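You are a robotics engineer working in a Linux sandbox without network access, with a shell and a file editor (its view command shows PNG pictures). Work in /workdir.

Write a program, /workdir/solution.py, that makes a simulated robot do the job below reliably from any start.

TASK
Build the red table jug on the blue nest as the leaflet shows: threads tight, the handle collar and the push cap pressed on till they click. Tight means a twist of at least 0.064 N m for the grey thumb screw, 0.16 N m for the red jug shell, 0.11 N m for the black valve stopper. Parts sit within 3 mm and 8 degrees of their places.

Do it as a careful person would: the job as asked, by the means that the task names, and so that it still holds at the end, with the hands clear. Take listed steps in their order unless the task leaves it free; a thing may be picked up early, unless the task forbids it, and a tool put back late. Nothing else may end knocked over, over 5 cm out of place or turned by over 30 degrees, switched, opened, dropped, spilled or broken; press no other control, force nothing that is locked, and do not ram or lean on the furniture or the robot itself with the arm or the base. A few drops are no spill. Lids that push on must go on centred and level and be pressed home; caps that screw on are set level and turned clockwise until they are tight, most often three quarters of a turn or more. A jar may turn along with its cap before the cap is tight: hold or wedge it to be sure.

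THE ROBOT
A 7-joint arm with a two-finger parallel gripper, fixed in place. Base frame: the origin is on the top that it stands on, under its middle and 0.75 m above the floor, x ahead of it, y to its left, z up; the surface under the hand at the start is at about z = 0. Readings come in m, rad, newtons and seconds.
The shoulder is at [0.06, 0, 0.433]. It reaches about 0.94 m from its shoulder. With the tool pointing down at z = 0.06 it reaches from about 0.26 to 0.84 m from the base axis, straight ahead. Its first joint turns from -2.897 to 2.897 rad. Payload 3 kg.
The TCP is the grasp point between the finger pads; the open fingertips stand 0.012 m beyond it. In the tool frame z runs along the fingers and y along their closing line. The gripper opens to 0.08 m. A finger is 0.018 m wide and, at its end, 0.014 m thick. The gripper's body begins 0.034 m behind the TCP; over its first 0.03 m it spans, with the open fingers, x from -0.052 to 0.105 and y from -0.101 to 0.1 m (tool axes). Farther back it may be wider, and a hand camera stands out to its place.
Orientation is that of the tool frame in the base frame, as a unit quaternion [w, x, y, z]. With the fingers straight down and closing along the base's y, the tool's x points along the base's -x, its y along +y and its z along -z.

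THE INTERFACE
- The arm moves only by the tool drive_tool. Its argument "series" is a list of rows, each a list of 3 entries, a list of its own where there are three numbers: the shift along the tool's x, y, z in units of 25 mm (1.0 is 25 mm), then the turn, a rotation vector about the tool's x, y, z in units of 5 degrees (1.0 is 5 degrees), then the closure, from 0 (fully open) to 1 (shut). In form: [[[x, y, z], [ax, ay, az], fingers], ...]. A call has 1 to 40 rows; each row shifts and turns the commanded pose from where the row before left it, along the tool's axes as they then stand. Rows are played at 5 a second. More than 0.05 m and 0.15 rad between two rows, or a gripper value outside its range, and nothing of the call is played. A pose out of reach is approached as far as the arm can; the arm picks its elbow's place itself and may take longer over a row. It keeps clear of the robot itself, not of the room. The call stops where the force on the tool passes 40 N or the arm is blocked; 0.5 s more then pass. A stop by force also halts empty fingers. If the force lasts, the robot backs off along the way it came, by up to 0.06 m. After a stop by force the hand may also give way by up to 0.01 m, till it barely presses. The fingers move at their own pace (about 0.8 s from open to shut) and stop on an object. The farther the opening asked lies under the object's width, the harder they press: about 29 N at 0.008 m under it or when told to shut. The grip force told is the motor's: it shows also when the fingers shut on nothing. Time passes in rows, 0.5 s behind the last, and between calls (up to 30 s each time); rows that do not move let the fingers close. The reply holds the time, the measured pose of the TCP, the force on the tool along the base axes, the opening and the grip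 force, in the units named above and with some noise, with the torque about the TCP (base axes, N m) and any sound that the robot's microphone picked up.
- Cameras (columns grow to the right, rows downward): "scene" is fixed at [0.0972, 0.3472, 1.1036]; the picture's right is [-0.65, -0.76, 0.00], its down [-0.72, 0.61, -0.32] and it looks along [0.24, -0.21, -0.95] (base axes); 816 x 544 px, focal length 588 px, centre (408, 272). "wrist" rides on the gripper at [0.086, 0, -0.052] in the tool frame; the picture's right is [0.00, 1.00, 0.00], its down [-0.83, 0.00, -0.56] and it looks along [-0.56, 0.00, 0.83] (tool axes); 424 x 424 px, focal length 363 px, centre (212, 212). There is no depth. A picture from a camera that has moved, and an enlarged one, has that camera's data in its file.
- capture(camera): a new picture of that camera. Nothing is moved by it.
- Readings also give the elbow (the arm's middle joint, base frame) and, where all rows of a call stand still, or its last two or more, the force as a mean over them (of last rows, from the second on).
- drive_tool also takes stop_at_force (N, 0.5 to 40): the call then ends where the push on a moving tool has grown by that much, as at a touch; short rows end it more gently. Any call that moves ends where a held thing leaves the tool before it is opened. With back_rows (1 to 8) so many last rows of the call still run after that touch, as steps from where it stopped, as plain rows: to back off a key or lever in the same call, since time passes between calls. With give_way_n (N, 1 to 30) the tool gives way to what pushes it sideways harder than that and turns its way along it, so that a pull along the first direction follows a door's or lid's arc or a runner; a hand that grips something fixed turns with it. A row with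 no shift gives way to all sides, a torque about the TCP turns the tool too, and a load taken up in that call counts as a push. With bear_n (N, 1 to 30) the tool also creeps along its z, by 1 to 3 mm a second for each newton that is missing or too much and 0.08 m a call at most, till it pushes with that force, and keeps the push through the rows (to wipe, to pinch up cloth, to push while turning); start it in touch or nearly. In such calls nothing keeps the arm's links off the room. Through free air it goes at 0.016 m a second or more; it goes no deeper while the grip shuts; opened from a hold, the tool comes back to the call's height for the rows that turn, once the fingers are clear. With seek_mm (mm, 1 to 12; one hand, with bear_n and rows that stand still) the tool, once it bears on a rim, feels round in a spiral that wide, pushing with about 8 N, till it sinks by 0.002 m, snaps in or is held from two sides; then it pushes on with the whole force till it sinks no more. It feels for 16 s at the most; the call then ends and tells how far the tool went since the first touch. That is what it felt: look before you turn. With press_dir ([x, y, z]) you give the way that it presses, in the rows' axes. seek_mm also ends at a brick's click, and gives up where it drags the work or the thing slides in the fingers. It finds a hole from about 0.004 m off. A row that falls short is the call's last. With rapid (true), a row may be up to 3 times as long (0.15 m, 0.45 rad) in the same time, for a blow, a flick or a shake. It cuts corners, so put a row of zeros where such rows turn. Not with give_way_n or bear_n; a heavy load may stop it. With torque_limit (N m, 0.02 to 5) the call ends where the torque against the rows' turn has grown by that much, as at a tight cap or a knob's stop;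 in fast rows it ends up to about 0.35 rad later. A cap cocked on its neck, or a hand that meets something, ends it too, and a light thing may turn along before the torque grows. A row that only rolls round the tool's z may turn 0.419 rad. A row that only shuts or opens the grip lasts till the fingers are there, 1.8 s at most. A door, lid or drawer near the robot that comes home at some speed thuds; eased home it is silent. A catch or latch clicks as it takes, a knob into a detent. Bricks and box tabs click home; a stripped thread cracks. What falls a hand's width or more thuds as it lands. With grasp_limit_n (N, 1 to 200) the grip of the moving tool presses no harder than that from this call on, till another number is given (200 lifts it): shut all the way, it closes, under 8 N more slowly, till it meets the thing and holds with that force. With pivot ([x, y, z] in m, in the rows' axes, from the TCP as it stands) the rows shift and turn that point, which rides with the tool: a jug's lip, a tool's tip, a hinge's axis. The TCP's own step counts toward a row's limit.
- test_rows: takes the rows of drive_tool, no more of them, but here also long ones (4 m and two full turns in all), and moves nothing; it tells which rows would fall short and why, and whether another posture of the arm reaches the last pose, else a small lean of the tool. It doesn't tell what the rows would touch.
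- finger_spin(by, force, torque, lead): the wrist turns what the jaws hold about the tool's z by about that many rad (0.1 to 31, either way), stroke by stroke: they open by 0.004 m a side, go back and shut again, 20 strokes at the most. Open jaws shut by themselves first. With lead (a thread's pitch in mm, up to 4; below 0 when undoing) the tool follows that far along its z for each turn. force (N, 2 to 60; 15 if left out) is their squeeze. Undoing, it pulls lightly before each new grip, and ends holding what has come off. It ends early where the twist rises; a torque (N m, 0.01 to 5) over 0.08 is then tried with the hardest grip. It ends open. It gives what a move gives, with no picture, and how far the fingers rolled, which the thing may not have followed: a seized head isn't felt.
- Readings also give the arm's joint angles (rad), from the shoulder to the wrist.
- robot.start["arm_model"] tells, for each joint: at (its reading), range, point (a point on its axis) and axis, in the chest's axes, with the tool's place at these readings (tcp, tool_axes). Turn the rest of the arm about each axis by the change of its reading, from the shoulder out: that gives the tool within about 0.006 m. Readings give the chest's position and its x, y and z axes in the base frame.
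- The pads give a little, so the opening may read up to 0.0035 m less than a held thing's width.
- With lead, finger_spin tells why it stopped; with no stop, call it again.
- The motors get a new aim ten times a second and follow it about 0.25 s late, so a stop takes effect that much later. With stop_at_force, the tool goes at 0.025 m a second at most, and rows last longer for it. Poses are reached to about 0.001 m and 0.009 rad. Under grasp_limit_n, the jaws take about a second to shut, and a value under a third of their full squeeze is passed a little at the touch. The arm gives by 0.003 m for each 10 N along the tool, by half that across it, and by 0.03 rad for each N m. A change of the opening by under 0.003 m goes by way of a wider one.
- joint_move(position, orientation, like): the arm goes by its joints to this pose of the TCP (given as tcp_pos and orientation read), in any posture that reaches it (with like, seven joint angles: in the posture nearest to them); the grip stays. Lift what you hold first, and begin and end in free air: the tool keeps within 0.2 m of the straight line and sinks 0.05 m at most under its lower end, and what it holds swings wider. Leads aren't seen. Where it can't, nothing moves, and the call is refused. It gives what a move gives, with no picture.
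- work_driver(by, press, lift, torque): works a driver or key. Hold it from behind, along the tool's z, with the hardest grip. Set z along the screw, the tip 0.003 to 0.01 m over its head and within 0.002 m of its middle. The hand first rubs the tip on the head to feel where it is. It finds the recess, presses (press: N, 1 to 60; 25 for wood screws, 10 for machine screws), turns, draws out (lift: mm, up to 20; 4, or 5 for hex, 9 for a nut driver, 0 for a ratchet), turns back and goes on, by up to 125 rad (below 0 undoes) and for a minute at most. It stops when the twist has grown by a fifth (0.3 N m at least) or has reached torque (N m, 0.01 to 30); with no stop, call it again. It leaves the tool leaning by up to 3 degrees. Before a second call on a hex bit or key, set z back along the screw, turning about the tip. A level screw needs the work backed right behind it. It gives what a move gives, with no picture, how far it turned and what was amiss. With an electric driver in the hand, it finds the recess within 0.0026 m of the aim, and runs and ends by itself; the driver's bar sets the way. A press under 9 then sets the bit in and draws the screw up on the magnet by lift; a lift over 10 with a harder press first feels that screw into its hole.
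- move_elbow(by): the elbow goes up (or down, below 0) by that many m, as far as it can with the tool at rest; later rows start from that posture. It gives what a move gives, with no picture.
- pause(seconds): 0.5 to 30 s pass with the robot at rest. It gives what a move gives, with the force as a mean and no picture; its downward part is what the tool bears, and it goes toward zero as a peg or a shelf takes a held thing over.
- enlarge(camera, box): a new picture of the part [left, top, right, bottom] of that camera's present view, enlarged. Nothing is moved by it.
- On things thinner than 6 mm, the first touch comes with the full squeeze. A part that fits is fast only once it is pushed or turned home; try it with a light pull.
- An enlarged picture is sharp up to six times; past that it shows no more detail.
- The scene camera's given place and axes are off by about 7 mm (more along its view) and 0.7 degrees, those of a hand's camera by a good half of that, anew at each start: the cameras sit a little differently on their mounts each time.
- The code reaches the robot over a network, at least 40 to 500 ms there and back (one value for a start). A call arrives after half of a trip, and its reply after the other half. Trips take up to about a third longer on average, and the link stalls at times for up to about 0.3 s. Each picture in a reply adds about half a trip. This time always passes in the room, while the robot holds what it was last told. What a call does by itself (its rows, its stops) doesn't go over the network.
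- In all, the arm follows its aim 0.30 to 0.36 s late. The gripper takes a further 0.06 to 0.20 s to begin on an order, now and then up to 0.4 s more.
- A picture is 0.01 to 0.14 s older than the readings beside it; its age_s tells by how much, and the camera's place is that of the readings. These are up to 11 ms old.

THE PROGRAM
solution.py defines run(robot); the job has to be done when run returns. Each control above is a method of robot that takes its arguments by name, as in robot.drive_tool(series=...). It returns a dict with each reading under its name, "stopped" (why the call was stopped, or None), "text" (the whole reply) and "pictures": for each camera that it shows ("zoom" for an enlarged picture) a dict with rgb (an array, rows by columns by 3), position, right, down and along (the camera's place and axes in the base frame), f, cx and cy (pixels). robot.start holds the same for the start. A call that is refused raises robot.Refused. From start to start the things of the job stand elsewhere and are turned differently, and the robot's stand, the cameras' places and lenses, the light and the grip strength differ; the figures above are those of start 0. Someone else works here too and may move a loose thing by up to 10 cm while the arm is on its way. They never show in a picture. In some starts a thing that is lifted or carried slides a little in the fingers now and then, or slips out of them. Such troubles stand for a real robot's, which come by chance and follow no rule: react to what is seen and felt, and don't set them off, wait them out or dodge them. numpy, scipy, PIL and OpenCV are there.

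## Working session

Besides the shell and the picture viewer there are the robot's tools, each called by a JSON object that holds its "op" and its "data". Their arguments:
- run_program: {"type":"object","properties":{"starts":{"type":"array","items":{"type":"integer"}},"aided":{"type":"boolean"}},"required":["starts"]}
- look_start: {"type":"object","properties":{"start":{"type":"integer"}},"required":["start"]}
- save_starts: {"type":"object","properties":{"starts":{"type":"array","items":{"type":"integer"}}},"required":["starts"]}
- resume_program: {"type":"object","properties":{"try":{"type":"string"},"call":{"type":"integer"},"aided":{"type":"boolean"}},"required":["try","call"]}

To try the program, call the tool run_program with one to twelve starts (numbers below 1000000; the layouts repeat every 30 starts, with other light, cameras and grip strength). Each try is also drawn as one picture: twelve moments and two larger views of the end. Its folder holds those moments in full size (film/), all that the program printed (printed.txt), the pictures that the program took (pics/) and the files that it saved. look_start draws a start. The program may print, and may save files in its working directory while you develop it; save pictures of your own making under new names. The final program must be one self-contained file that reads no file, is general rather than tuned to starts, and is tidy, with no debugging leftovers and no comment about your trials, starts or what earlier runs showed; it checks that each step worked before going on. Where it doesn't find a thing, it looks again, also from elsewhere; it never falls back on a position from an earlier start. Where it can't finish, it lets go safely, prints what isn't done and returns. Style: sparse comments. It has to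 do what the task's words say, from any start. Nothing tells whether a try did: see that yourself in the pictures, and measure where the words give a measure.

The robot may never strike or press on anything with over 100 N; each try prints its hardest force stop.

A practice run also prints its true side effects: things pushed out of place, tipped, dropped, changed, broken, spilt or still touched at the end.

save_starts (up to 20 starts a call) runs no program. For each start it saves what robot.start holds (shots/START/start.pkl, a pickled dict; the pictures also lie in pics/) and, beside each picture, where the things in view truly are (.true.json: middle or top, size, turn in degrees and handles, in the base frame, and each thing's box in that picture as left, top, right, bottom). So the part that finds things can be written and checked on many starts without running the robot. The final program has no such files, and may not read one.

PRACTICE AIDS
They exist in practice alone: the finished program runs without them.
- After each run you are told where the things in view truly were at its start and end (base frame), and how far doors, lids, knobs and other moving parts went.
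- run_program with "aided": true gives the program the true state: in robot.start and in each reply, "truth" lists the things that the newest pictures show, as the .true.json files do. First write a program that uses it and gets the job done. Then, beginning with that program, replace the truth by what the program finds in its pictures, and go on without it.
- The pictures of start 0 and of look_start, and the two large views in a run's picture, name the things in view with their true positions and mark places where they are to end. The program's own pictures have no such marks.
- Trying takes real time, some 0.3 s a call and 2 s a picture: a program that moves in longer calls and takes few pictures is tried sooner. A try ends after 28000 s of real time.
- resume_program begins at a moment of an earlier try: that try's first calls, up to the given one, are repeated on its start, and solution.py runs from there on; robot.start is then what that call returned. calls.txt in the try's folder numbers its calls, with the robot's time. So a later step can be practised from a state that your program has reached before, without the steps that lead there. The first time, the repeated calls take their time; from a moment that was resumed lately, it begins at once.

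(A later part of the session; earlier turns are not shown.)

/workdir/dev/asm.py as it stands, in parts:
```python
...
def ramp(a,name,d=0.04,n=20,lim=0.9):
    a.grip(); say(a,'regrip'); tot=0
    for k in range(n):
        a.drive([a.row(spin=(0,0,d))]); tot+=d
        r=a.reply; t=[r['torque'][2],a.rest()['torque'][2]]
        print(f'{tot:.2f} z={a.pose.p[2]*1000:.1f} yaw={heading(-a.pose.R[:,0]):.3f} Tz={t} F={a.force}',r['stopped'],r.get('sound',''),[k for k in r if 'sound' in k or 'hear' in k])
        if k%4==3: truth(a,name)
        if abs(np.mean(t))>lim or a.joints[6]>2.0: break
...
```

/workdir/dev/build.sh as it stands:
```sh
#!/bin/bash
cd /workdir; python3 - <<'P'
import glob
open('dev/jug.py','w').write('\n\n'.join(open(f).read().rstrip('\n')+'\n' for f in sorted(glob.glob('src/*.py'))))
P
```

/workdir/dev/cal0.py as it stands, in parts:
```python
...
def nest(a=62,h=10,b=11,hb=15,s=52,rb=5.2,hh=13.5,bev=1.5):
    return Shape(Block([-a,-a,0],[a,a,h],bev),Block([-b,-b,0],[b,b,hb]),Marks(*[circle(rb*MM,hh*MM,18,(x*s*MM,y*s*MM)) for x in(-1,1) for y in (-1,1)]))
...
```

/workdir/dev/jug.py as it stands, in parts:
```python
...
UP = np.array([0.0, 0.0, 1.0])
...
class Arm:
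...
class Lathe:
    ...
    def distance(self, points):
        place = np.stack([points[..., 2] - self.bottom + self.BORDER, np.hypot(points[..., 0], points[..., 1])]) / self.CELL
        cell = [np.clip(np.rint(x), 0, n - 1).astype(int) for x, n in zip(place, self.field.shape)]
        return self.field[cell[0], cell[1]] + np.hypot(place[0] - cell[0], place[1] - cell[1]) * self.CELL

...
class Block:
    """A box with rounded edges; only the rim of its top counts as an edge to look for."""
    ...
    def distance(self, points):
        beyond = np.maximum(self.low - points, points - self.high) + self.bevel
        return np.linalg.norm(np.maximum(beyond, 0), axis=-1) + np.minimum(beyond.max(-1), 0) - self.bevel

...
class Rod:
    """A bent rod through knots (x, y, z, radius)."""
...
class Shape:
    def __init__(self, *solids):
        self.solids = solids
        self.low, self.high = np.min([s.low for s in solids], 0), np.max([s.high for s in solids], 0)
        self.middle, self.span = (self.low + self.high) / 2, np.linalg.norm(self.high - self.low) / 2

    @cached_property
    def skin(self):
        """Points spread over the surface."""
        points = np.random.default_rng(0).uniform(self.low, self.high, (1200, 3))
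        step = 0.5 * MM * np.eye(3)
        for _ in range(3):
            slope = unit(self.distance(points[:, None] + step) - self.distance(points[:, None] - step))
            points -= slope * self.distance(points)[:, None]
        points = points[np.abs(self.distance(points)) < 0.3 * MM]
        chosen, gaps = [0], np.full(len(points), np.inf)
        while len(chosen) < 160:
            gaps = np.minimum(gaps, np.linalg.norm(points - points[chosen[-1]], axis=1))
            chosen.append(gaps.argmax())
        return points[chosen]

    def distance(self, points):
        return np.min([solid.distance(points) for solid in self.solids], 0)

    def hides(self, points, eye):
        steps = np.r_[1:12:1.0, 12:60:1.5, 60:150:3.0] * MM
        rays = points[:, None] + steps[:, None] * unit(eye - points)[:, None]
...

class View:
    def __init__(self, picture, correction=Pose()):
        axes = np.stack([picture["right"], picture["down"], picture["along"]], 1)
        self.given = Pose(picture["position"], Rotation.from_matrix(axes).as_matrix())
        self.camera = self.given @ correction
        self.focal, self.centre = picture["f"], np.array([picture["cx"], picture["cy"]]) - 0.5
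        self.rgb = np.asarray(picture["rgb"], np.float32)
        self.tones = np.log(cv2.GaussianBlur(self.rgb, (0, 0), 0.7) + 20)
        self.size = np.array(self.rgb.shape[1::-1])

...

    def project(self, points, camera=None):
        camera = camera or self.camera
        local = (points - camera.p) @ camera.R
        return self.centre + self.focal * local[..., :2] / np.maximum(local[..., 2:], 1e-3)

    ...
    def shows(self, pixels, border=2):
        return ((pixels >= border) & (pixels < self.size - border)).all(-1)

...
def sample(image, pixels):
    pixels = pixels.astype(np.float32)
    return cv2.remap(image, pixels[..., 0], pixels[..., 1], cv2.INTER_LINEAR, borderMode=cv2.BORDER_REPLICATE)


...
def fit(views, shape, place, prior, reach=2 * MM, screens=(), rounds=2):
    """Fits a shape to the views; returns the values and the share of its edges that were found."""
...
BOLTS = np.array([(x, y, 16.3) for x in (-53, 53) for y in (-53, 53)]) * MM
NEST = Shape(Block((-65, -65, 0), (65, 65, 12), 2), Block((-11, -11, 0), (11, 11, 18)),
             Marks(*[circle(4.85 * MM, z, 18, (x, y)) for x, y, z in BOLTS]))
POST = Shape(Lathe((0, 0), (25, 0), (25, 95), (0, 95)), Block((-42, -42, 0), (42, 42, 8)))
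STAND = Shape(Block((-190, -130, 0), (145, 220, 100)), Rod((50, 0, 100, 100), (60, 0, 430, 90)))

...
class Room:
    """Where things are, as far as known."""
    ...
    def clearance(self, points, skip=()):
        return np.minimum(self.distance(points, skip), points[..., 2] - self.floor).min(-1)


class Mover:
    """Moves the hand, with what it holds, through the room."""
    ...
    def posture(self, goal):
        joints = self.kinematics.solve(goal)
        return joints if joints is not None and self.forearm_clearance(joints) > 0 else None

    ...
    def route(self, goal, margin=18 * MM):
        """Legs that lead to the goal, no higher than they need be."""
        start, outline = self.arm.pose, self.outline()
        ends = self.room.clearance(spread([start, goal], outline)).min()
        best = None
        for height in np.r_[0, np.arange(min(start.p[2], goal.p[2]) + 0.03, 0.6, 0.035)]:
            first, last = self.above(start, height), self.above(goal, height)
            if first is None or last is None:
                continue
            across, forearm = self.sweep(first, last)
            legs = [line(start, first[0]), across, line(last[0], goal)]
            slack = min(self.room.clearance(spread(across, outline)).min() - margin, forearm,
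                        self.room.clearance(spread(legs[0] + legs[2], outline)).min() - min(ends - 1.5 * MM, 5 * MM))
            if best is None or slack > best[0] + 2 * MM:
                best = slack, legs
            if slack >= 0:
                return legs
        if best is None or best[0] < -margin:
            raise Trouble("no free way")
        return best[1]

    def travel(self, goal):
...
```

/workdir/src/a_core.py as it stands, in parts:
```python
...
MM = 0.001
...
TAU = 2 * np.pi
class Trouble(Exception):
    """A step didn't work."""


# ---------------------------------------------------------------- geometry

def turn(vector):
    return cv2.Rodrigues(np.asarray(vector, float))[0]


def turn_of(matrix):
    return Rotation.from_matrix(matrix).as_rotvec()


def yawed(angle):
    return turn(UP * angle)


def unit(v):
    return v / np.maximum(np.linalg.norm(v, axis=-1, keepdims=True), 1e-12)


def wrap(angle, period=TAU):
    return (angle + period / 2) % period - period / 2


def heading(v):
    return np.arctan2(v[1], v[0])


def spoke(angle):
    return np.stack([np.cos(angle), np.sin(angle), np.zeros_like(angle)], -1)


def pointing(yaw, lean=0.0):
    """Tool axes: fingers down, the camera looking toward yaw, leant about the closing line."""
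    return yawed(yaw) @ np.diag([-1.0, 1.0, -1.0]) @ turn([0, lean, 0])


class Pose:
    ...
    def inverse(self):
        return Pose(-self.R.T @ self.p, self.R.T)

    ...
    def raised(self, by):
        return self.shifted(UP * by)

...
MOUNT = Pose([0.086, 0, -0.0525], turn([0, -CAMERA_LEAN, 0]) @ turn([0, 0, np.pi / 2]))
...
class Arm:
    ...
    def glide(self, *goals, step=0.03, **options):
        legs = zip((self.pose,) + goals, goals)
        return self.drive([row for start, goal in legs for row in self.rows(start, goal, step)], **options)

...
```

View /workdir/view/m.png

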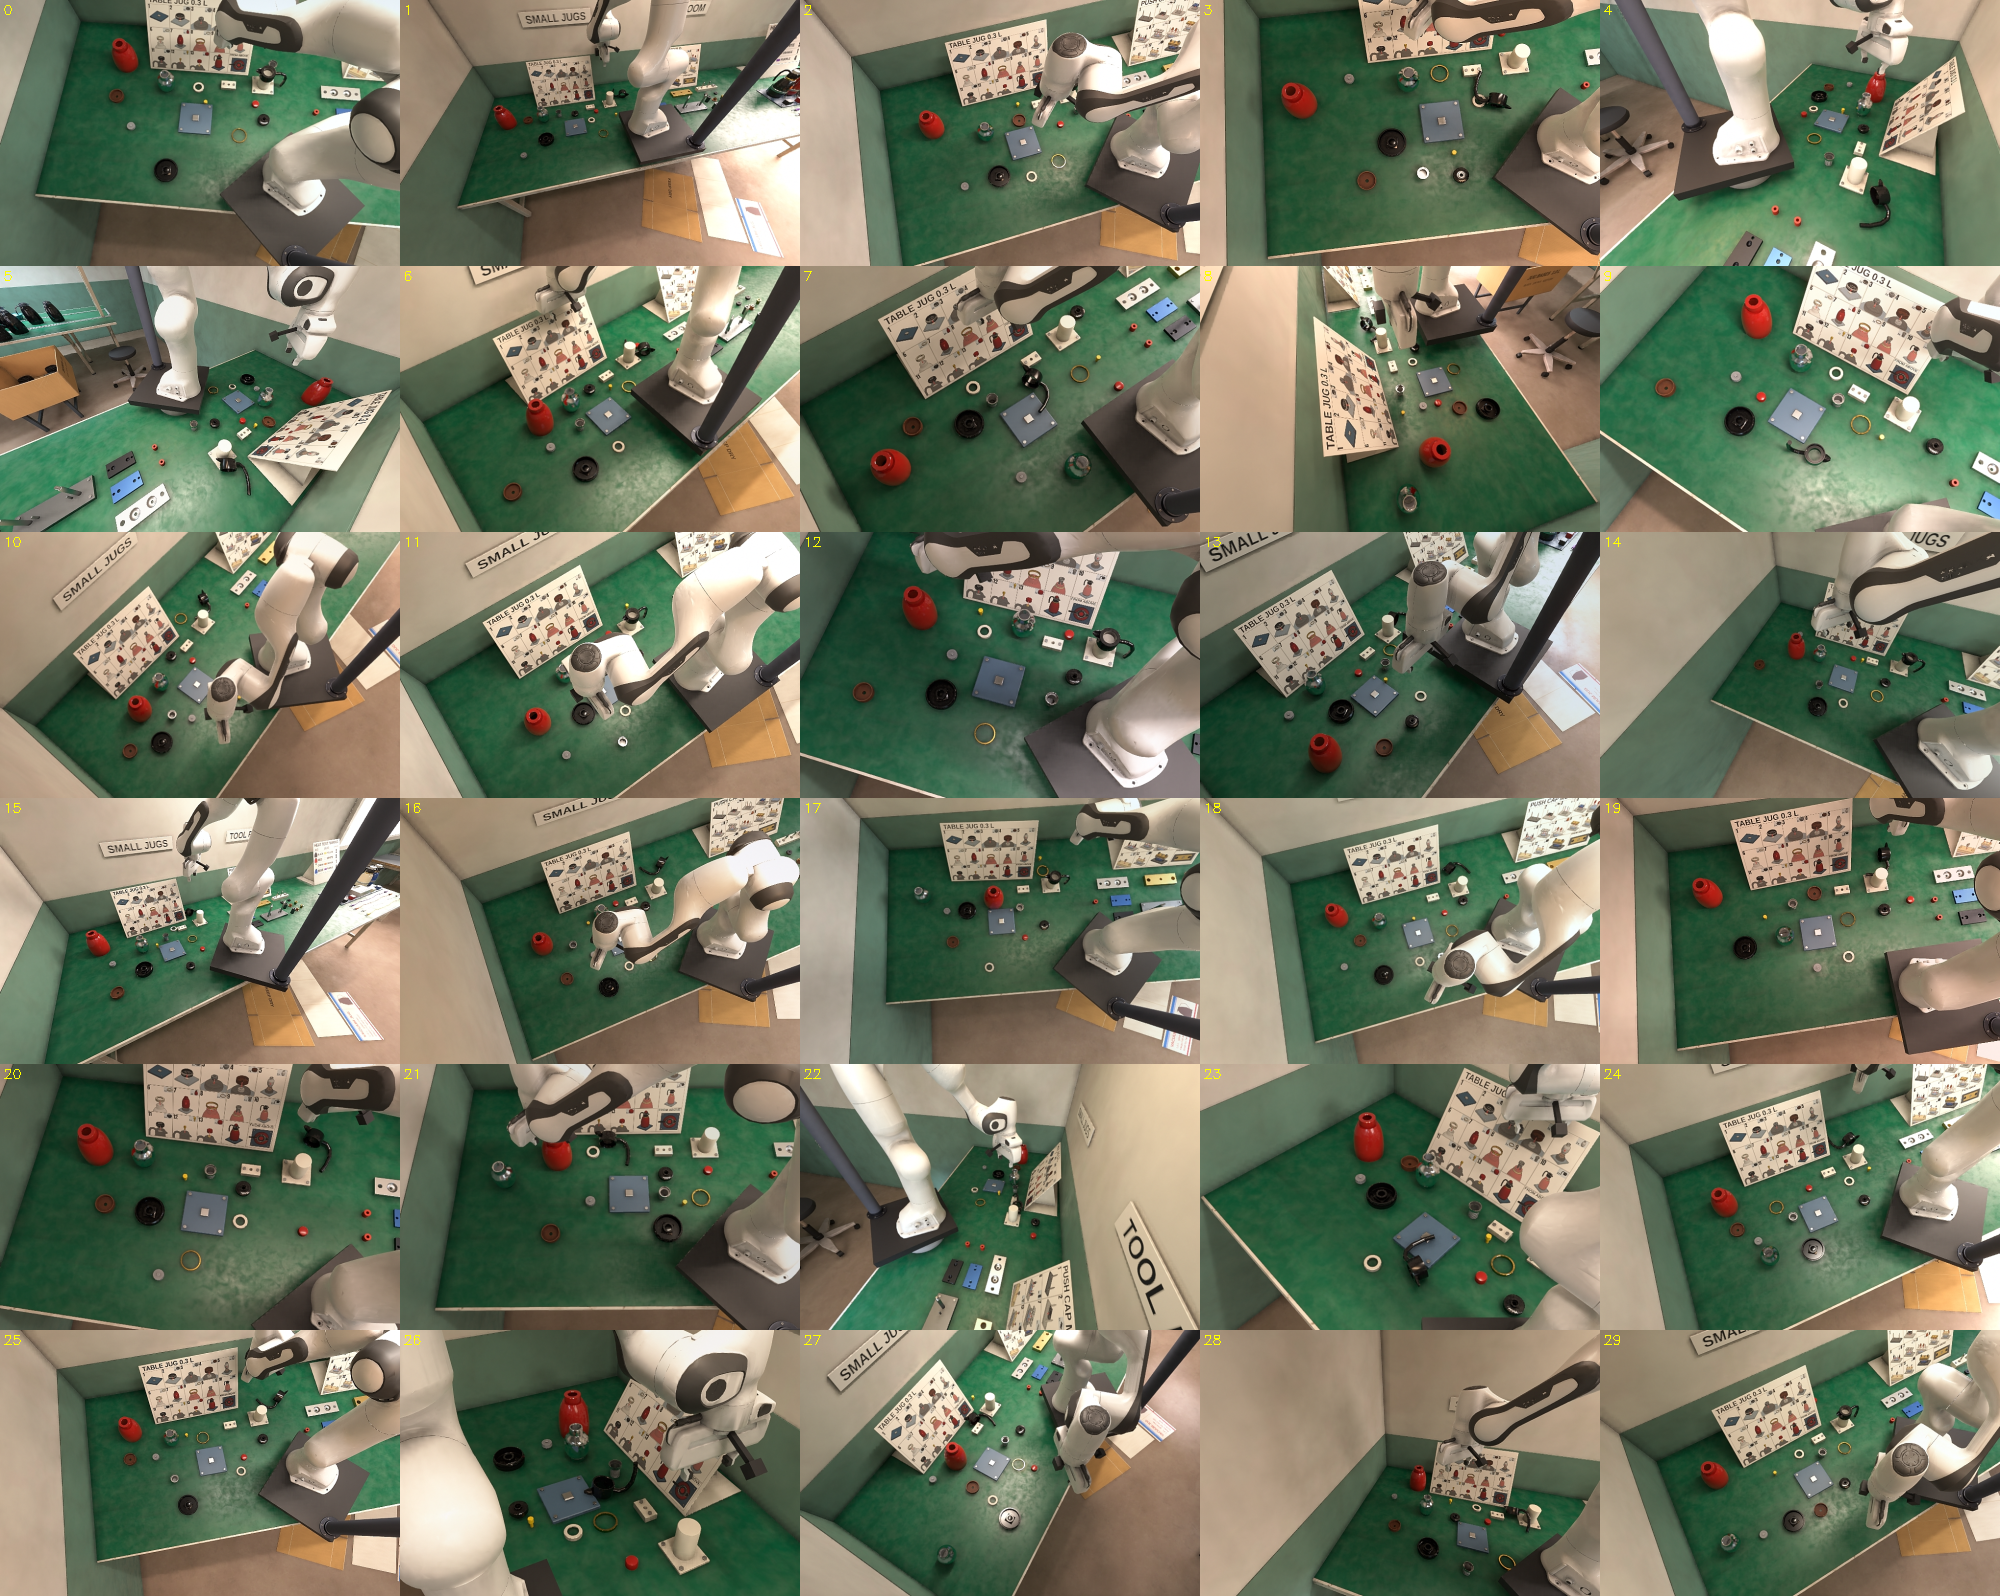

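```bash
cd /workdir; python - <<'E'
s=open('src/c_vision.py').read()
s=s.replace('''class View:
    def __init__(self, picture, correction=Pose()):''','''def ramp(value, low, high):
    return np.clip((value - low) / (high - low), 0, 1)


class View:
    def __init__(self, picture, correction=Pose()):''')
s=s.replace('''    def project(self, points, camera=None):''','''    @cached_property
    def colours(self):
        """For each colour, how well each pixel fits it (0 to 1)."""
        red, green, blue = np.moveaxis(self.tones, -1, 0)
        return {"blue": ramp(blue - red, 0.1, 0.22) * ramp(blue - green, -0.02, 0.06)}

    def plan(self, colour, points):
        """The colour's fit at these points, and whether they are in view."""
        pixels = self.project(points)
        seen = self.shows(pixels)
        return sample(self.colours[colour], pixels) * seen, seen

    def project(self, points, camera=None):''')
open('src/c_vision.py','w').write(s)
s=open('src/d_parts.py').read()
s=s.replace("Rod((50, 0, 100, 100), (60, 0, 430, 90)))","Rod((50, 0, 100, 100), (60, 0, 430, 90)),\n              Rod((-150, 170, 0, 35), (-150, 170, 1500, 35)))")
open('src/d_parts.py','w').write(s)
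E
cat > src/f_eyes.py <<'E'
# ---------------------------------------------------------------- looking

def grid(centre, half, cell, height):
    steps = np.arange(-round(half / cell), round(half / cell) + 1) * cell
    x, y = np.meshgrid(centre[0] + steps, centre[1] + steps, indexing="ij")
    return np.stack([x, y, np.full_like(x, height)], -1)


def disc(outer, cell, inner=-1.0):
    radii = np.linalg.norm(grid((0, 0), outer, cell, 0), axis=-1)
    kernel = ((radii <= outer) & (radii > inner)).astype(np.float32)
    return kernel / kernel.sum()


def smeared(image, kernel):
    return cv2.filter2D(image.astype(np.float32), -1, kernel, borderType=cv2.BORDER_CONSTANT)


def peak(scores):
    return np.unravel_index(np.argmax(scores), scores.shape)


class Eyes:
    def __init__(self, mover):
        self.mover, self.arm, self.robot = mover, mover.arm, mover.arm.robot
        self.lens = View(self.robot.start["pictures"]["wrist"])
        self.correction = Pose()

    def scene(self):
        return View(self.robot.capture(camera="scene")["pictures"]["scene"])

    def shoot(self, point=None, size=None):
        """A picture from the hand, enlarged to a field of this size round the point."""
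        if size is not None:
            camera, limit = self.arm.pose @ MOUNT @ self.correction, self.lens.size.min()
            half = self.lens.focal * size / 2 / np.linalg.norm(point - camera.p)
            if half < 0.45 * limit:
                middle = np.clip(self.lens.project(point, camera), half, limit - half)
                reply = self.robot.enlarge(camera="wrist", box=np.r_[middle - half, middle + half].tolist())
                return View(reply["pictures"]["zoom"], self.correction)
        return View(self.robot.capture(camera="wrist")["pictures"]["wrist"], self.correction)

    def aim(self, point, distance, yaw=None, lean=0.0, stray=np.pi, skip=()):
        """Moves the camera to see the point, from as near the given side and slant as is free."""
        mover, present = self.mover, heading(-self.arm.pose.R[:, 0])
        wishes = [(abs(swing) * (0.3 if yaw is None else 1) + 2 * abs(slant - lean) + 5 * extra, swing, slant, extra)
                  for swing in np.arange(-7, 9) * TAU / 16 if abs(swing) <= stray
                  for slant in lean + np.array([0, -0.2, 0.2, -0.4, 0.4, -0.6]) if -0.45 < slant < 0.65
                  for extra in (0, 0.06, 0.14)]
        outline = mover.outline()
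        for _, swing, slant, extra in sorted(wishes):
            axes = pointing((present if yaw is None else yaw) + swing, slant)
            pose = Pose(point - axes @ (MOUNT @ [0, 0, distance + extra]), axes)
            sight = np.linspace(pose @ MOUNT.p, point + 0.03 * unit(pose @ MOUNT.p - point), 40)
            if (mover.room.clearance(pose @ outline) > 20 * MM and mover.room.distance(sight, skip).min() > 0
                    and mover.posture(pose) is not None):
                try:
                    mover.travel(pose)
                    return True
                except NoWay:
                    continue
        return False


# ---------------------------------------------------------------- the nest and the camera's mount

def spot_nest(views):
    """The likeliest place of the nest, and how much of it looks blue."""
    cell = 5 * MM
    points = grid((0.3, 0), 0.7, cell, 12 * MM)
    points[np.linalg.norm(points, axis=-1) > 0.8] = 0
    blue = np.max([view.plan("blue", points)[0] for view in views], 0)
    scores = smeared(blue, disc(0.065, cell)) - smeared(blue, disc(0.14, cell, 0.1))
    return points[peak(scores)] * [1, 1, 0], scores.max()


def match_nest(view, near):
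    """The nest's pose from its bolts and boss in one view, and how well they match."""
    points, field = grid(near, 0.135, MM, 16.5 * MM), grid((0, 0), 0.09, MM, 16.3 * MM)
    blue = view.plan("blue", points)[0].astype(np.float32)
    found = []
    for yaw in np.radians(np.arange(0, 90, 2)):
        local = field @ yawed(yaw)
        square = np.abs(local[..., :2]).max(-1)
        studs = (np.linalg.norm(local[..., None, :] - BOLTS, axis=-1).min(-1) < 4.5 * MM, square < 10 * MM)
        plate = (square < 62 * MM) & ~studs[0] & ~studs[1]
        pattern = plate / plate.sum() - sum(0.5 * stud / stud.sum() for stud in studs)
        scores = cv2.matchTemplate(blue, pattern.astype(np.float32), cv2.TM_CCORR)
        found.append((scores.max(), yaw, points[90:, 90:][peak(scores)]))
    score, yaw, place = max(found, key=lambda f: f[0])
    return Pose(place * [1, 1, 0], yawed(yaw)), score


def calibrate(views, nest, correction, matches=()):
    """Finds the nest's pose and the camera's true seat on the hand together."""
    def place(values, view):
        return (Pose(nest.p + values[:3], nest.R @ yawed(values[3])),
                view.given @ correction @ Pose(values[4:7], turn(values[7:])))

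    def misses(values):
        rows = [values / prior]
        for view, match in matches:
            pose, camera = place(values, view)
            match = match @ Pose(R=yawed(np.pi / 2 * np.round(heading(match.R.T @ nest.R[:, 0]) / (np.pi / 2))))
            rows.append((view.project(pose @ BOLTS, camera) - view.project(match @ BOLTS)).ravel())
        return np.concatenate(rows)

    prior = np.array([0.01, 0.01, 0.002, 0.03] + [0.005] * 3 + [0.01] * 3)
    rough = optimize.least_squares(misses, np.zeros(10), loss="soft_l1", x_scale=prior).x
    values, score = fit(views, NEST, lambda v, view: place(rough + v, view), prior, 3 * MM, rounds=3)
    pose, camera = place(rough + values, views[0])
    return pose, views[0].given.inverse() @ camera, score
E
python - <<'E'
s=open('/workdir/src/a_core.py').read()
s=s.replace('''    """A step didn't work."""
''','''    """A step didn't work."""


class NoWay(Trouble):
    """There is no room for a move."""
''')
open('/workdir/src/a_core.py','w').write(s)
s=open('/workdir/src/e_plan.py').read()
s=s.replace('raise Trouble("no free way")','raise NoWay("no free way")')
open('/workdir/src/e_plan.py','w').write(s)
E
dev/build.sh; python - <<'E'
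import pickle,sys,time; sys.path.insert(0,'dev')
from jug import *
for s in range(40):
    S=pickle.load(open(f'shots/{s}/start.pkl','rb')); V=[View(p) for p in S['pictures'].values()]
    p,sc=spot_nest(V); print(s,p.round(3),round(float(sc),2),end=' | ')
    if s%4==3: print()
E
```

```text
0 [0.44  0.085 0.   ] 0.81 | 1 [ 0.405 -0.145  0.   ] 0.4 | 2 [0.455 0.165 0.   ] 0.17 | 3 [0.51 0.09 0.  ] 0.01 | 
4 [0.415 0.11  0.   ] 0.62 | 5 [0.335 0.04  0.   ] 0.89 | 6 [0.175 0.325 0.   ] 0.02 | 7 [ 0.325 -0.31   0.   ] 0.47 | 
8 [0.43 0.24 0.  ] 0.02 | 9 [0.475 0.195 0.   ] 0.4 | 10 [-0.02 -0.42  0.  ] 0.32 | 11 [ 0.415 -0.155  0.   ] 0.09 | 
12 [0.31  0.195 0.   ] 0.93 | 13 [0.22  0.485 0.   ] 0.62 | 14 [0.445 0.155 0.   ] 0.82 | 15 [0.405 0.11  0.   ] 0.9 | 
16 [0.45  0.165 0.   ] 0.43 | 17 [ 0.08 -0.29  0.  ] 0.48 | 18 [0.405 0.185 0.   ] 0.92 | 19 [ 0.365 -0.295  0.   ] 0.46 | 
20 [0.47  0.105 0.   ] 0.13 | 21 [0.405 0.125 0.   ] 0.28 | 22 [0.5   0.135 0.   ] 0.65 | 23 [0.41 0.19 0.  ] 0.68 | 
24 [0.4   0.195 0.   ] 0.29 | 25 [0.39  0.175 0.   ] 0.24 | 26 [ 0.365 -0.255  0.   ] 0.74 | 27 [ 0.07  -0.305  0.   ] 0.47 | 
28 [0.34  0.115 0.   ] 0.17 | 29 [0.44  0.225 0.   ] 0.65 | 30 [-0.015 -0.42   0.   ] 0.44 | 31 [ 0.41  -0.165  0.   ] 0.62 | 
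32 [0.455 0.165 0.   ] 0.72 | 33 [0.37 0.15 0.  ] 0.59 | 34 [0.415 0.12  0.   ] 0.57 | 35 [0.335 0.035 0.   ] 0.4 | 
36 [-0.38 -0.25  0.  ] 0.08 | 37 [ 0.29  -0.275  0.   ] 0.45 | 38 [0.15  0.365 0.   ] 0.67 | 39 [0.48 0.19 0.  ] 0.96 | 
```

```bash
cd /workdir; python - <<'E'
import pickle,sys,time,json; sys.path.insert(0,'dev')
from jug import *
np.set_printoptions(precision=2,suppress=True,linewidth=170)
NP={0:(.44,.085),1:(.405,-.145),2:(.455,.165),3:(.37,.15),4:(.415,.11),5:(.335,.04),8:(.15,.365),9:(.475,.195),12:(.31,.195),13:(.22,.485),14:(.445,.155),15:(.405,.11),18:(.405,.185),20:(.47,.105),21:(.405,.125),24:(.4,.195),25:(.39,.175),28:(.34,.115)}
for s in range(40):
    S=pickle.load(open(f'shots/{s}/start.pkl','rb'))
    out=[]
    for c,p in S['pictures'].items():
        v=View(p); t=v.tones.reshape(-1,3); m=(t[:,1]-t[:,0]>.3)&(t[:,1]-t[:,2]>.12)
        mat=np.median(t[m],0) if m.any() else np.zeros(3)
        o=f"{c} {m.mean():.2f} mat{np.exp(mat)-20} {np.array([mat[0]-mat[1],mat[2]-mat[1]])}"
        if s%30 in NP:
            P=grid(NP[s%30],.03,.004,.012); px=v.project(P)
            if v.shows(px).all():
                n=np.median(sample(v.tones,px).reshape(-1,3),0); d=n-mat; o+=f" nest {np.array([n[0]-n[1],n[2]-n[1]])} rel {np.array([d[0]-d[1],d[2]-d[1],d[1]])}"
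        out.append(o)
    print(s,' | '.join(out))
E
```

```text
0 scene 0.29 mat[43.84 89.62 60.15] [-0.54 -0.31] nest [-0.12  0.07] rel [0.42 0.38 0.23] | wrist 0.29 mat[42.13 85.8  56.61] [-0.53 -0.32]
1 scene 0.12 mat[31.36 67.39 42.44] [-0.53 -0.34] nest [-0.09  0.05] rel [0.44 0.39 0.19] | wrist 0.31 mat[44.96 80.79 49.53] [-0.44 -0.37]
2 scene 0.19 mat[44.43 84.64 55.97] [-0.49 -0.32] nest [-0.05  0.06] rel [0.44 0.38 0.29] | wrist 0.48 mat[34.55 70.42 43.97] [-0.51 -0.35] nest [-0.08  0.05] rel [0.43 0.4  0.18]
3 scene 0.34 mat[43.22 81.26 50.81] [-0.47 -0.36] nest [-0.03  0.02] rel [0.44 0.38 0.25] | wrist 0.34 mat[34.7  75.63 49.  ] [-0.56 -0.33]
4 scene 0.25 mat[ 57.51 114.27  74.16] [-0.55 -0.35] nest [-0.1   0.06] rel [0.45 0.42 0.04] | wrist 0.38 mat[46.27 93.31 62.8 ] [-0.54 -0.31]
5 scene 0.23 mat[ 65.62 133.23  93.28] [-0.58 -0.3 ] nest [-0.15  0.1 ] rel [ 0.44  0.4  -0.11] | wrist 0.50 mat[40.49 89.92 60.64] [-0.6  -0.31]
6 scene 0.21 mat[42.65 81.75 51.47] [-0.48 -0.35] | wrist 0.00 mat[-19. -19. -19.] [0. 0.]
7 scene 0.30 mat[36.18 68.13 43.71] [-0.45 -0.32] | wrist 0.15 mat[44.56 80.53 54.15] [-0.44 -0.3 ]
8 scene 0.20 mat[40.83 80.09 49.72] [-0.5  -0.36] nest [0.01 0.02] rel [0.51 0.38 0.3 ] | wrist 0.29 mat[ 61.54 113.84  78.71] [-0.5 -0.3]
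9 scene 0.43 mat[ 58.76 115.83  78.57] [-0.55 -0.32] nest [-0.07  0.08] rel [0.47 0.4  0.26] | wrist 0.32 mat[ 64.8  125.89  85.27] [-0.54 -0.33]
10 scene 0.17 mat[47.32 82.18 55.04] [-0.42 -0.31] | wrist 0.70 mat[ 50.36 105.12  70.5 ] [-0.58 -0.32]
11 scene 0.26 mat[50.06 90.58 61.08] [-0.46 -0.31] | wrist 0.62 mat[47.   98.62 65.37] [-0.57 -0.33]
12 scene 0.43 mat[36.62 77.44 54.84] [-0.54 -0.26] nest [-0.12  0.12] rel [0.42 0.38 0.08] | wrist 0.43 mat[27.9  67.33 44.97] [-0.6 -0.3]
13 scene 0.24 mat[30.49 65.38 43.57] [-0.53 -0.3 ] nest [-0.1   0.08] rel [0.43 0.37 0.35] | wrist 0.50 mat[ 54.86 106.21  69.71] [-0.52 -0.34] nest [-0.1   0.07] rel [0.42 0.41 0.12]
14 scene 0.19 mat[36.21 76.28 50.62] [-0.54 -0.31] nest [-0.13  0.08] rel [0.41 0.39 0.26] | wrist 0.57 mat[42.82 87.57 56.16] [-0.54 -0.35]
15 scene 0.16 mat[43.57 90.23 60.68] [-0.55 -0.31] nest [-0.12  0.1 ] rel [0.43 0.42 0.29] | wrist 0.31 mat[48.79 95.27 65.21] [-0.52 -0.3 ]
16 scene 0.20 mat[40.78 75.35 49.85] [-0.45 -0.31] | wrist 0.61 mat[37.29 83.31 53.21] [-0.59 -0.34]
17 scene 0.21 mat[36.17 73.19 48.33] [-0.51 -0.31] | wrist 0.35 mat[38.34 77.12 47.74] [-0.51 -0.36]
18 scene 0.20 mat[47.64 91.07 61.67] [-0.5  -0.31] nest [-0.06  0.04] rel [0.43 0.35 0.32] | wrist 0.71 mat[ 53.67 112.5   74.97] [-0.59 -0.33] nest [-0.15  0.09] rel [0.44 0.42 0.2 ]
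19 scene 0.23 mat[42.42 79.37 51.14] [-0.46 -0.33] | wrist 0.38 mat[41.25 83.67 57.81] [-0.53 -0.29]
20 scene 0.44 mat[36.12 72.02 46.54] [-0.49 -0.32] nest [-0.06  0.06] rel [0.43 0.39 0.26] | wrist 0.39 mat[38.02 82.63 56.67] [-0.57 -0.29]
21 scene 0.39 mat[35.67 69.33 44.87] [-0.47 -0.32] nest [-0.07  0.05] rel [0.4  0.37 0.32] | wrist 0.59 mat[46.96 99.21 63.82] [-0.58 -0.35]
22 scene 0.14 mat[43.87 93.39 60.93] [-0.57 -0.34] | wrist 0.35 mat[42.74 85.38 55.2 ] [-0.52 -0.34]
23 scene 0.39 mat[39.02 83.89 53.75] [-0.57 -0.34] | wrist 0.12 mat[34.7  74.04 47.77] [-0.54 -0.33]
24 scene 0.23 mat[44.85 86.76 58.14] [-0.5  -0.31] nest [-0.08  0.06] rel [0.42 0.37 0.35] | wrist 0.30 mat[46.29 93.96 65.05] [-0.54 -0.29]
25 scene 0.22 mat[47.06 88.8  60.05] [-0.48 -0.31] nest [-0.07  0.07] rel [0.41 0.37 0.28] | wrist 0.36 mat[47.63 97.89 67.52] [-0.56 -0.3 ]
26 scene 0.32 mat[28.33 68.8  42.05] [-0.61 -0.36] | wrist 0.52 mat[45.67 95.18 60.47] [-0.56 -0.36]
27 scene 0.19 mat[48.51 87.52 60.19] [-0.45 -0.29] | wrist 0.52 mat[41.53 87.45 53.61] [-0.56 -0.38]
28 scene 0.17 mat[31.35 64.56 40.41] [-0.5  -0.34] nest [-0.07  0.04] rel [0.42 0.38 0.27] | wrist 0.53 mat[31.81 67.83 44.82] [-0.53 -0.3 ]
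29 scene 0.22 mat[46.3  87.04 57.9 ] [-0.48 -0.32] | wrist 0.64 mat[40.84 84.09 53.83] [-0.54 -0.34]
30 scene 0.13 mat[ 48.25 118.28  79.14] [-0.71 -0.33] nest [ 0.01 -0.04] rel [0.72 0.29 0.3 ] | wrist 0.61 mat[44.71 99.83 66.9 ] [-0.62 -0.32] nest [-0.06  0.07] rel [0.55 0.39 0.46]
31 scene 0.28 mat[35.06 73.57 46.  ] [-0.53 -0.35] nest [-0.1   0.05] rel [0.43 0.4  0.26] | wrist 0.38 mat[43.07 88.83 57.75] [-0.55 -0.34]
32 scene 0.23 mat[53.21 93.72 61.58] [-0.44 -0.33] nest [-0.02  0.01] rel [0.42 0.34 0.4 ] | wrist 0.70 mat[ 54.49 121.31  79.16] [-0.64 -0.35] nest [-0.15  0.08] rel [0.49 0.43 0.26]
33 scene 0.23 mat[40.2  82.3  54.31] [-0.53 -0.32] nest [-0.1   0.06] rel [0.43 0.38 0.32] | wrist 0.56 mat[35.05 75.37 47.33] [-0.55 -0.35]
34 scene 0.21 mat[42.53 86.11 59.21] [-0.53 -0.29] nest [-0.1   0.09] rel [0.43 0.38 0.44] | wrist 0.52 mat[39.13 88.   57.94] [-0.6  -0.33]
35 scene 0.32 mat[37.   74.38 49.23] [-0.5  -0.31] nest [-0.08  0.08] rel [0.42 0.39 0.27] | wrist 0.33 mat[42.48 82.53 54.86] [-0.5  -0.31]
36 scene 0.20 mat[38.63 73.29 47.54] [-0.46 -0.32] | wrist 0.00 mat[-19. -19. -19.] [0. 0.]
37 scene 0.30 mat[41.88 81.33 57.73] [-0.49 -0.27] | wrist 0.39 mat[33.99 78.49 54.67] [-0.6  -0.28]
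38 scene 0.15 mat[40.61 78.09 52.71] [-0.48 -0.3 ] nest [-0.05  0.03] rel [0.43 0.32 0.49] | wrist 0.45 mat[43.28 90.01 58.52] [-0.55 -0.34] nest [-0.12  0.07] rel [0.44 0.4  0.27]
39 scene 0.19 mat[45.68 94.12 62.74] [-0.55 -0.32] nest [-0.12  0.08] rel [0.44 0.41 0.2 ] | wrist 0.49 mat[41.96 93.65 64.14] [-0.61 -0.3 ] nest [-0.16  0.1 ] rel [0.44 0.4  0.3 ]
```

```bash
cd /workdir; python - <<'E'
s=open('src/c_vision.py').read()
a=s.index('    @cached_property\n    def colours'); b=s.index('    def plan(')
s=s[:a]+'''    @cached_property
    def tints(self):
        """Redness, blueness and lightness, each against those of the green mat."""
        red, green, blue = np.moveaxis(self.tones, -1, 0)
        tints = np.stack([red - green, blue - green, green])
        mat = (tints[0] < -0.3) & (tints[1] < -0.12)
        usual = np.median(tints[:, mat], 1) if mat.mean() > 0.03 else np.array([-0.54, -0.33, 4.7])
        return (tints - usual[:, None, None]).astype(np.float32)

    @cached_property
    def colours(self):
        """For each colour, how well each pixel fits it (0 to 1)."""
        red, blue, light = self.tints
        return {"blue": ramp(blue - red, -0.24, -0.15) * ramp(blue - red, 0.45, 0.25) * ramp(blue, 0.2, 0.3)}

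'''+s[b:]
open('src/c_vision.py','w').write(s)
E
dev/build.sh; python - <<'E'
import pickle,sys,time; sys.path.insert(0,'dev')
from jug import *
for s in range(40):
    S=pickle.load(open(f'shots/{s}/start.pkl','rb')); V=[View(p) for p in S['pictures'].values()]
    p,sc=spot_nest(V); print(s,p.round(3),round(float(sc),2),end=' | ')
    if s%4==3: print()
E
```

```text
0 [0.435 0.085 0.   ] 0.96 | 1 [ 0.405 -0.145  0.   ] 0.93 | 2 [0.44 0.15 0.  ] 0.97 | 3 [0.365 0.155 0.   ] 0.94 | 
4 [0.415 0.11  0.   ] 0.97 | 5 [0.335 0.04  0.   ] 0.91 | 6 [0.155 0.325 0.   ] 0.94 | 7 [0.27  0.315 0.   ] 0.92 | 
8 [0.16 0.36 0.  ] 0.93 | 9 [0.47 0.19 0.  ] 0.94 | 10 [0.39 0.07 0.  ] 0.93 | 11 [-0.35  -0.335  0.   ] 0.66 | 
12 [0.31  0.195 0.   ] 0.94 | 13 [0.215 0.475 0.   ] 0.98 | 14 [0.445 0.155 0.   ] 0.95 | 15 [0.405 0.11  0.   ] 0.93 | 
16 [-0.185 -0.48   0.   ] 0.76 | 17 [0.485 0.19  0.   ] 0.93 | 18 [0.405 0.185 0.   ] 0.99 | 19 [ 0.365 -0.275  0.   ] 0.97 | 
20 [0.465 0.115 0.   ] 0.94 | 21 [0.4   0.125 0.   ] 0.95 | 22 [0.5   0.135 0.   ] 0.96 | 23 [0.41  0.195 0.   ] 0.88 | 
24 [0.395 0.2   0.   ] 0.96 | 25 [0.38  0.185 0.   ] 0.96 | 26 [ 0.365 -0.255  0.   ] 0.94 | 27 [0.48 0.19 0.  ] 0.99 | 
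28 [0.335 0.12  0.   ] 0.94 | 29 [0.435 0.235 0.   ] 1.0 | 30 [0.445 0.08  0.   ] 0.79 | 31 [ 0.405 -0.16   0.   ] 0.94 | 
32 [0.43  0.165 0.   ] 0.99 | 33 [0.365 0.155 0.   ] 0.94 | 34 [0.405 0.12  0.   ] 0.9 | 35 [0.33  0.035 0.   ] 0.93 | 
36 [0.17  0.325 0.   ] 0.94 | 37 [0.245 0.335 0.   ] 0.92 | 38 [0.145 0.37  0.   ] 1.0 | 39 [0.48 0.19 0.  ] 0.97 | 
```

```bash
cd /workdir; cat > src/h_survey.py <<'E'
# ---------------------------------------------------------------- the first look round

class Survey:
    def __init__(self, eyes):
        self.eyes, self.mover, self.arm, self.room = eyes, eyes.mover, eyes.arm, eyes.mover.room
        self.views = []
        self.nest = None

    def find_nest(self):
        """Finds the nest from high above, where nothing stands in the way."""
        arm, eyes = self.arm, self.eyes
        views = [View(picture) for picture in arm.robot.start["pictures"].values()]
        self.room.things["camera"] = Shape(Block((-60, -60, -60), (60, 60, 60), 30)), views[0].camera
        arm.glide(arm.pose.raised(max(0.34 - arm.pose.p[2], 0)))
        self.room.floor = 0.28
        for bearing in (None, 0.0, 0.9, -0.9, 1.7, -1.7):
            if bearing is not None:
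                self.mover.travel(Pose(0.38 * spoke(np.array(bearing)) + 0.4 * UP, pointing(bearing, 0.2)))
                views = views[-4:] + [eyes.shoot(), eyes.scene()]
            near, score = spot_nest(views)
            if score > (0.85 if bearing is None else 0.6) and eyes.aim(near, 0.44, heading(near), 0.2):
                self.nest, score = match_nest(eyes.shoot(), near)
                print('nest',self.nest.p,score)
                if score > 0.45:
                    return
        raise Trouble("the nest wasn't found")

    def circle_nest(self):
        eyes, centre = self.eyes, self.nest.p
        for side in np.linspace(-1.9, 3.4, 7):
            if eyes.aim(centre, 0.48, heading(centre) + side, 0.0, stray=0.4):
                self.views.append(eyes.shoot())
        matches = [(view, *match_nest(view, centre)) for view in self.views]
        print([round(m[2],2) for m in matches])
        matches = [(view, pose) for view, pose, score in matches if score > 0.4]
        self.nest, eyes.correction, score = calibrate(self.views, self.nest, eyes.correction, matches)
        print('cal',self.nest.p,heading(self.nest.R[:,0]),eyes.correction.p,turn_of(eyes.correction.R),score)
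        for view in self.views:
            view.camera = view.given @ eyes.correction
E
dev/build.sh
cat >> dev/ex.py <<'E'
class Spy:
    """Logs every picture a program takes."""
    def __init__(s,robot): s.r=robot; s.log=[]; s.tag=''; s.t0=time.time(); s.last=robot.start
    def __getattr__(s,n):
        v=getattr(s.r,n)
        if n in('capture','enlarge'):
            def f(**k):
                r=v(**k)
                for c,p in r['pictures'].items(): s.log.append(dict(p,tag=s.tag,cam=k['camera'],truth=r.get('truth'),time=s.last['time'],width=s.last['grip_width']))
                return r
            return f
        if n in('drive_tool','joint_move','pause','finger_spin'):
            def f(**k): s.last=v(**k); return s.last
            return f
        return v
    def save(s,**k): pickle.dump(s.log,open('log.pkl','wb')); pickle.dump(dict(k,start=s.r.start),open('extra.pkl','wb')); print('real s',time.time()-s.t0,'sim',s.last['time'])
E
cat > solution.py <<'E'
import sys; sys.path.insert(0,'/workdir/dev')
from ex import *
def run(robot):
    robot=Spy(robot)
    a=Arm(robot); room=Room(); m=Mover(a,room); e=Eyes(m); s=Survey(e)
    robot.tag='find'; s.find_nest(); robot.tag='circle'; s.circle_nest(); N=s.nest.p
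    y=heading(s.nest.R[:,0]); by=-135 if abs(wrap(y-np.pi/4,np.pi/2))<.3 else -180 if N[1]<0 else -90
    B=Pose(N,yawed(y+np.pi/2*round((np.radians(by)-y)/(np.pi/2))))
    room.things['walls']=(Shape(Block((-700,443,0),(1000,500,1000)),Block((-700,-400,0),(-572,500,1000))),B)
    robot.tag='grid'
    for i,yy in enumerate((.25,0.02,-.21)):
        for x in (-.4,-.2,0,.2,.4)[::1 if i%2 else -1]:
            P=B@[x,yy,0]
            if np.linalg.norm(P)>.2 and e.aim(P,0.44,None,0.6): e.shoot(); print(x,yy,a.reply['time'],a.joints,np.pi-a.pose.tilt)
    robot.save(B=(B.p,B.R),cor=(e.correction.p,e.correction.R))
E
```

```text
(no output)
```

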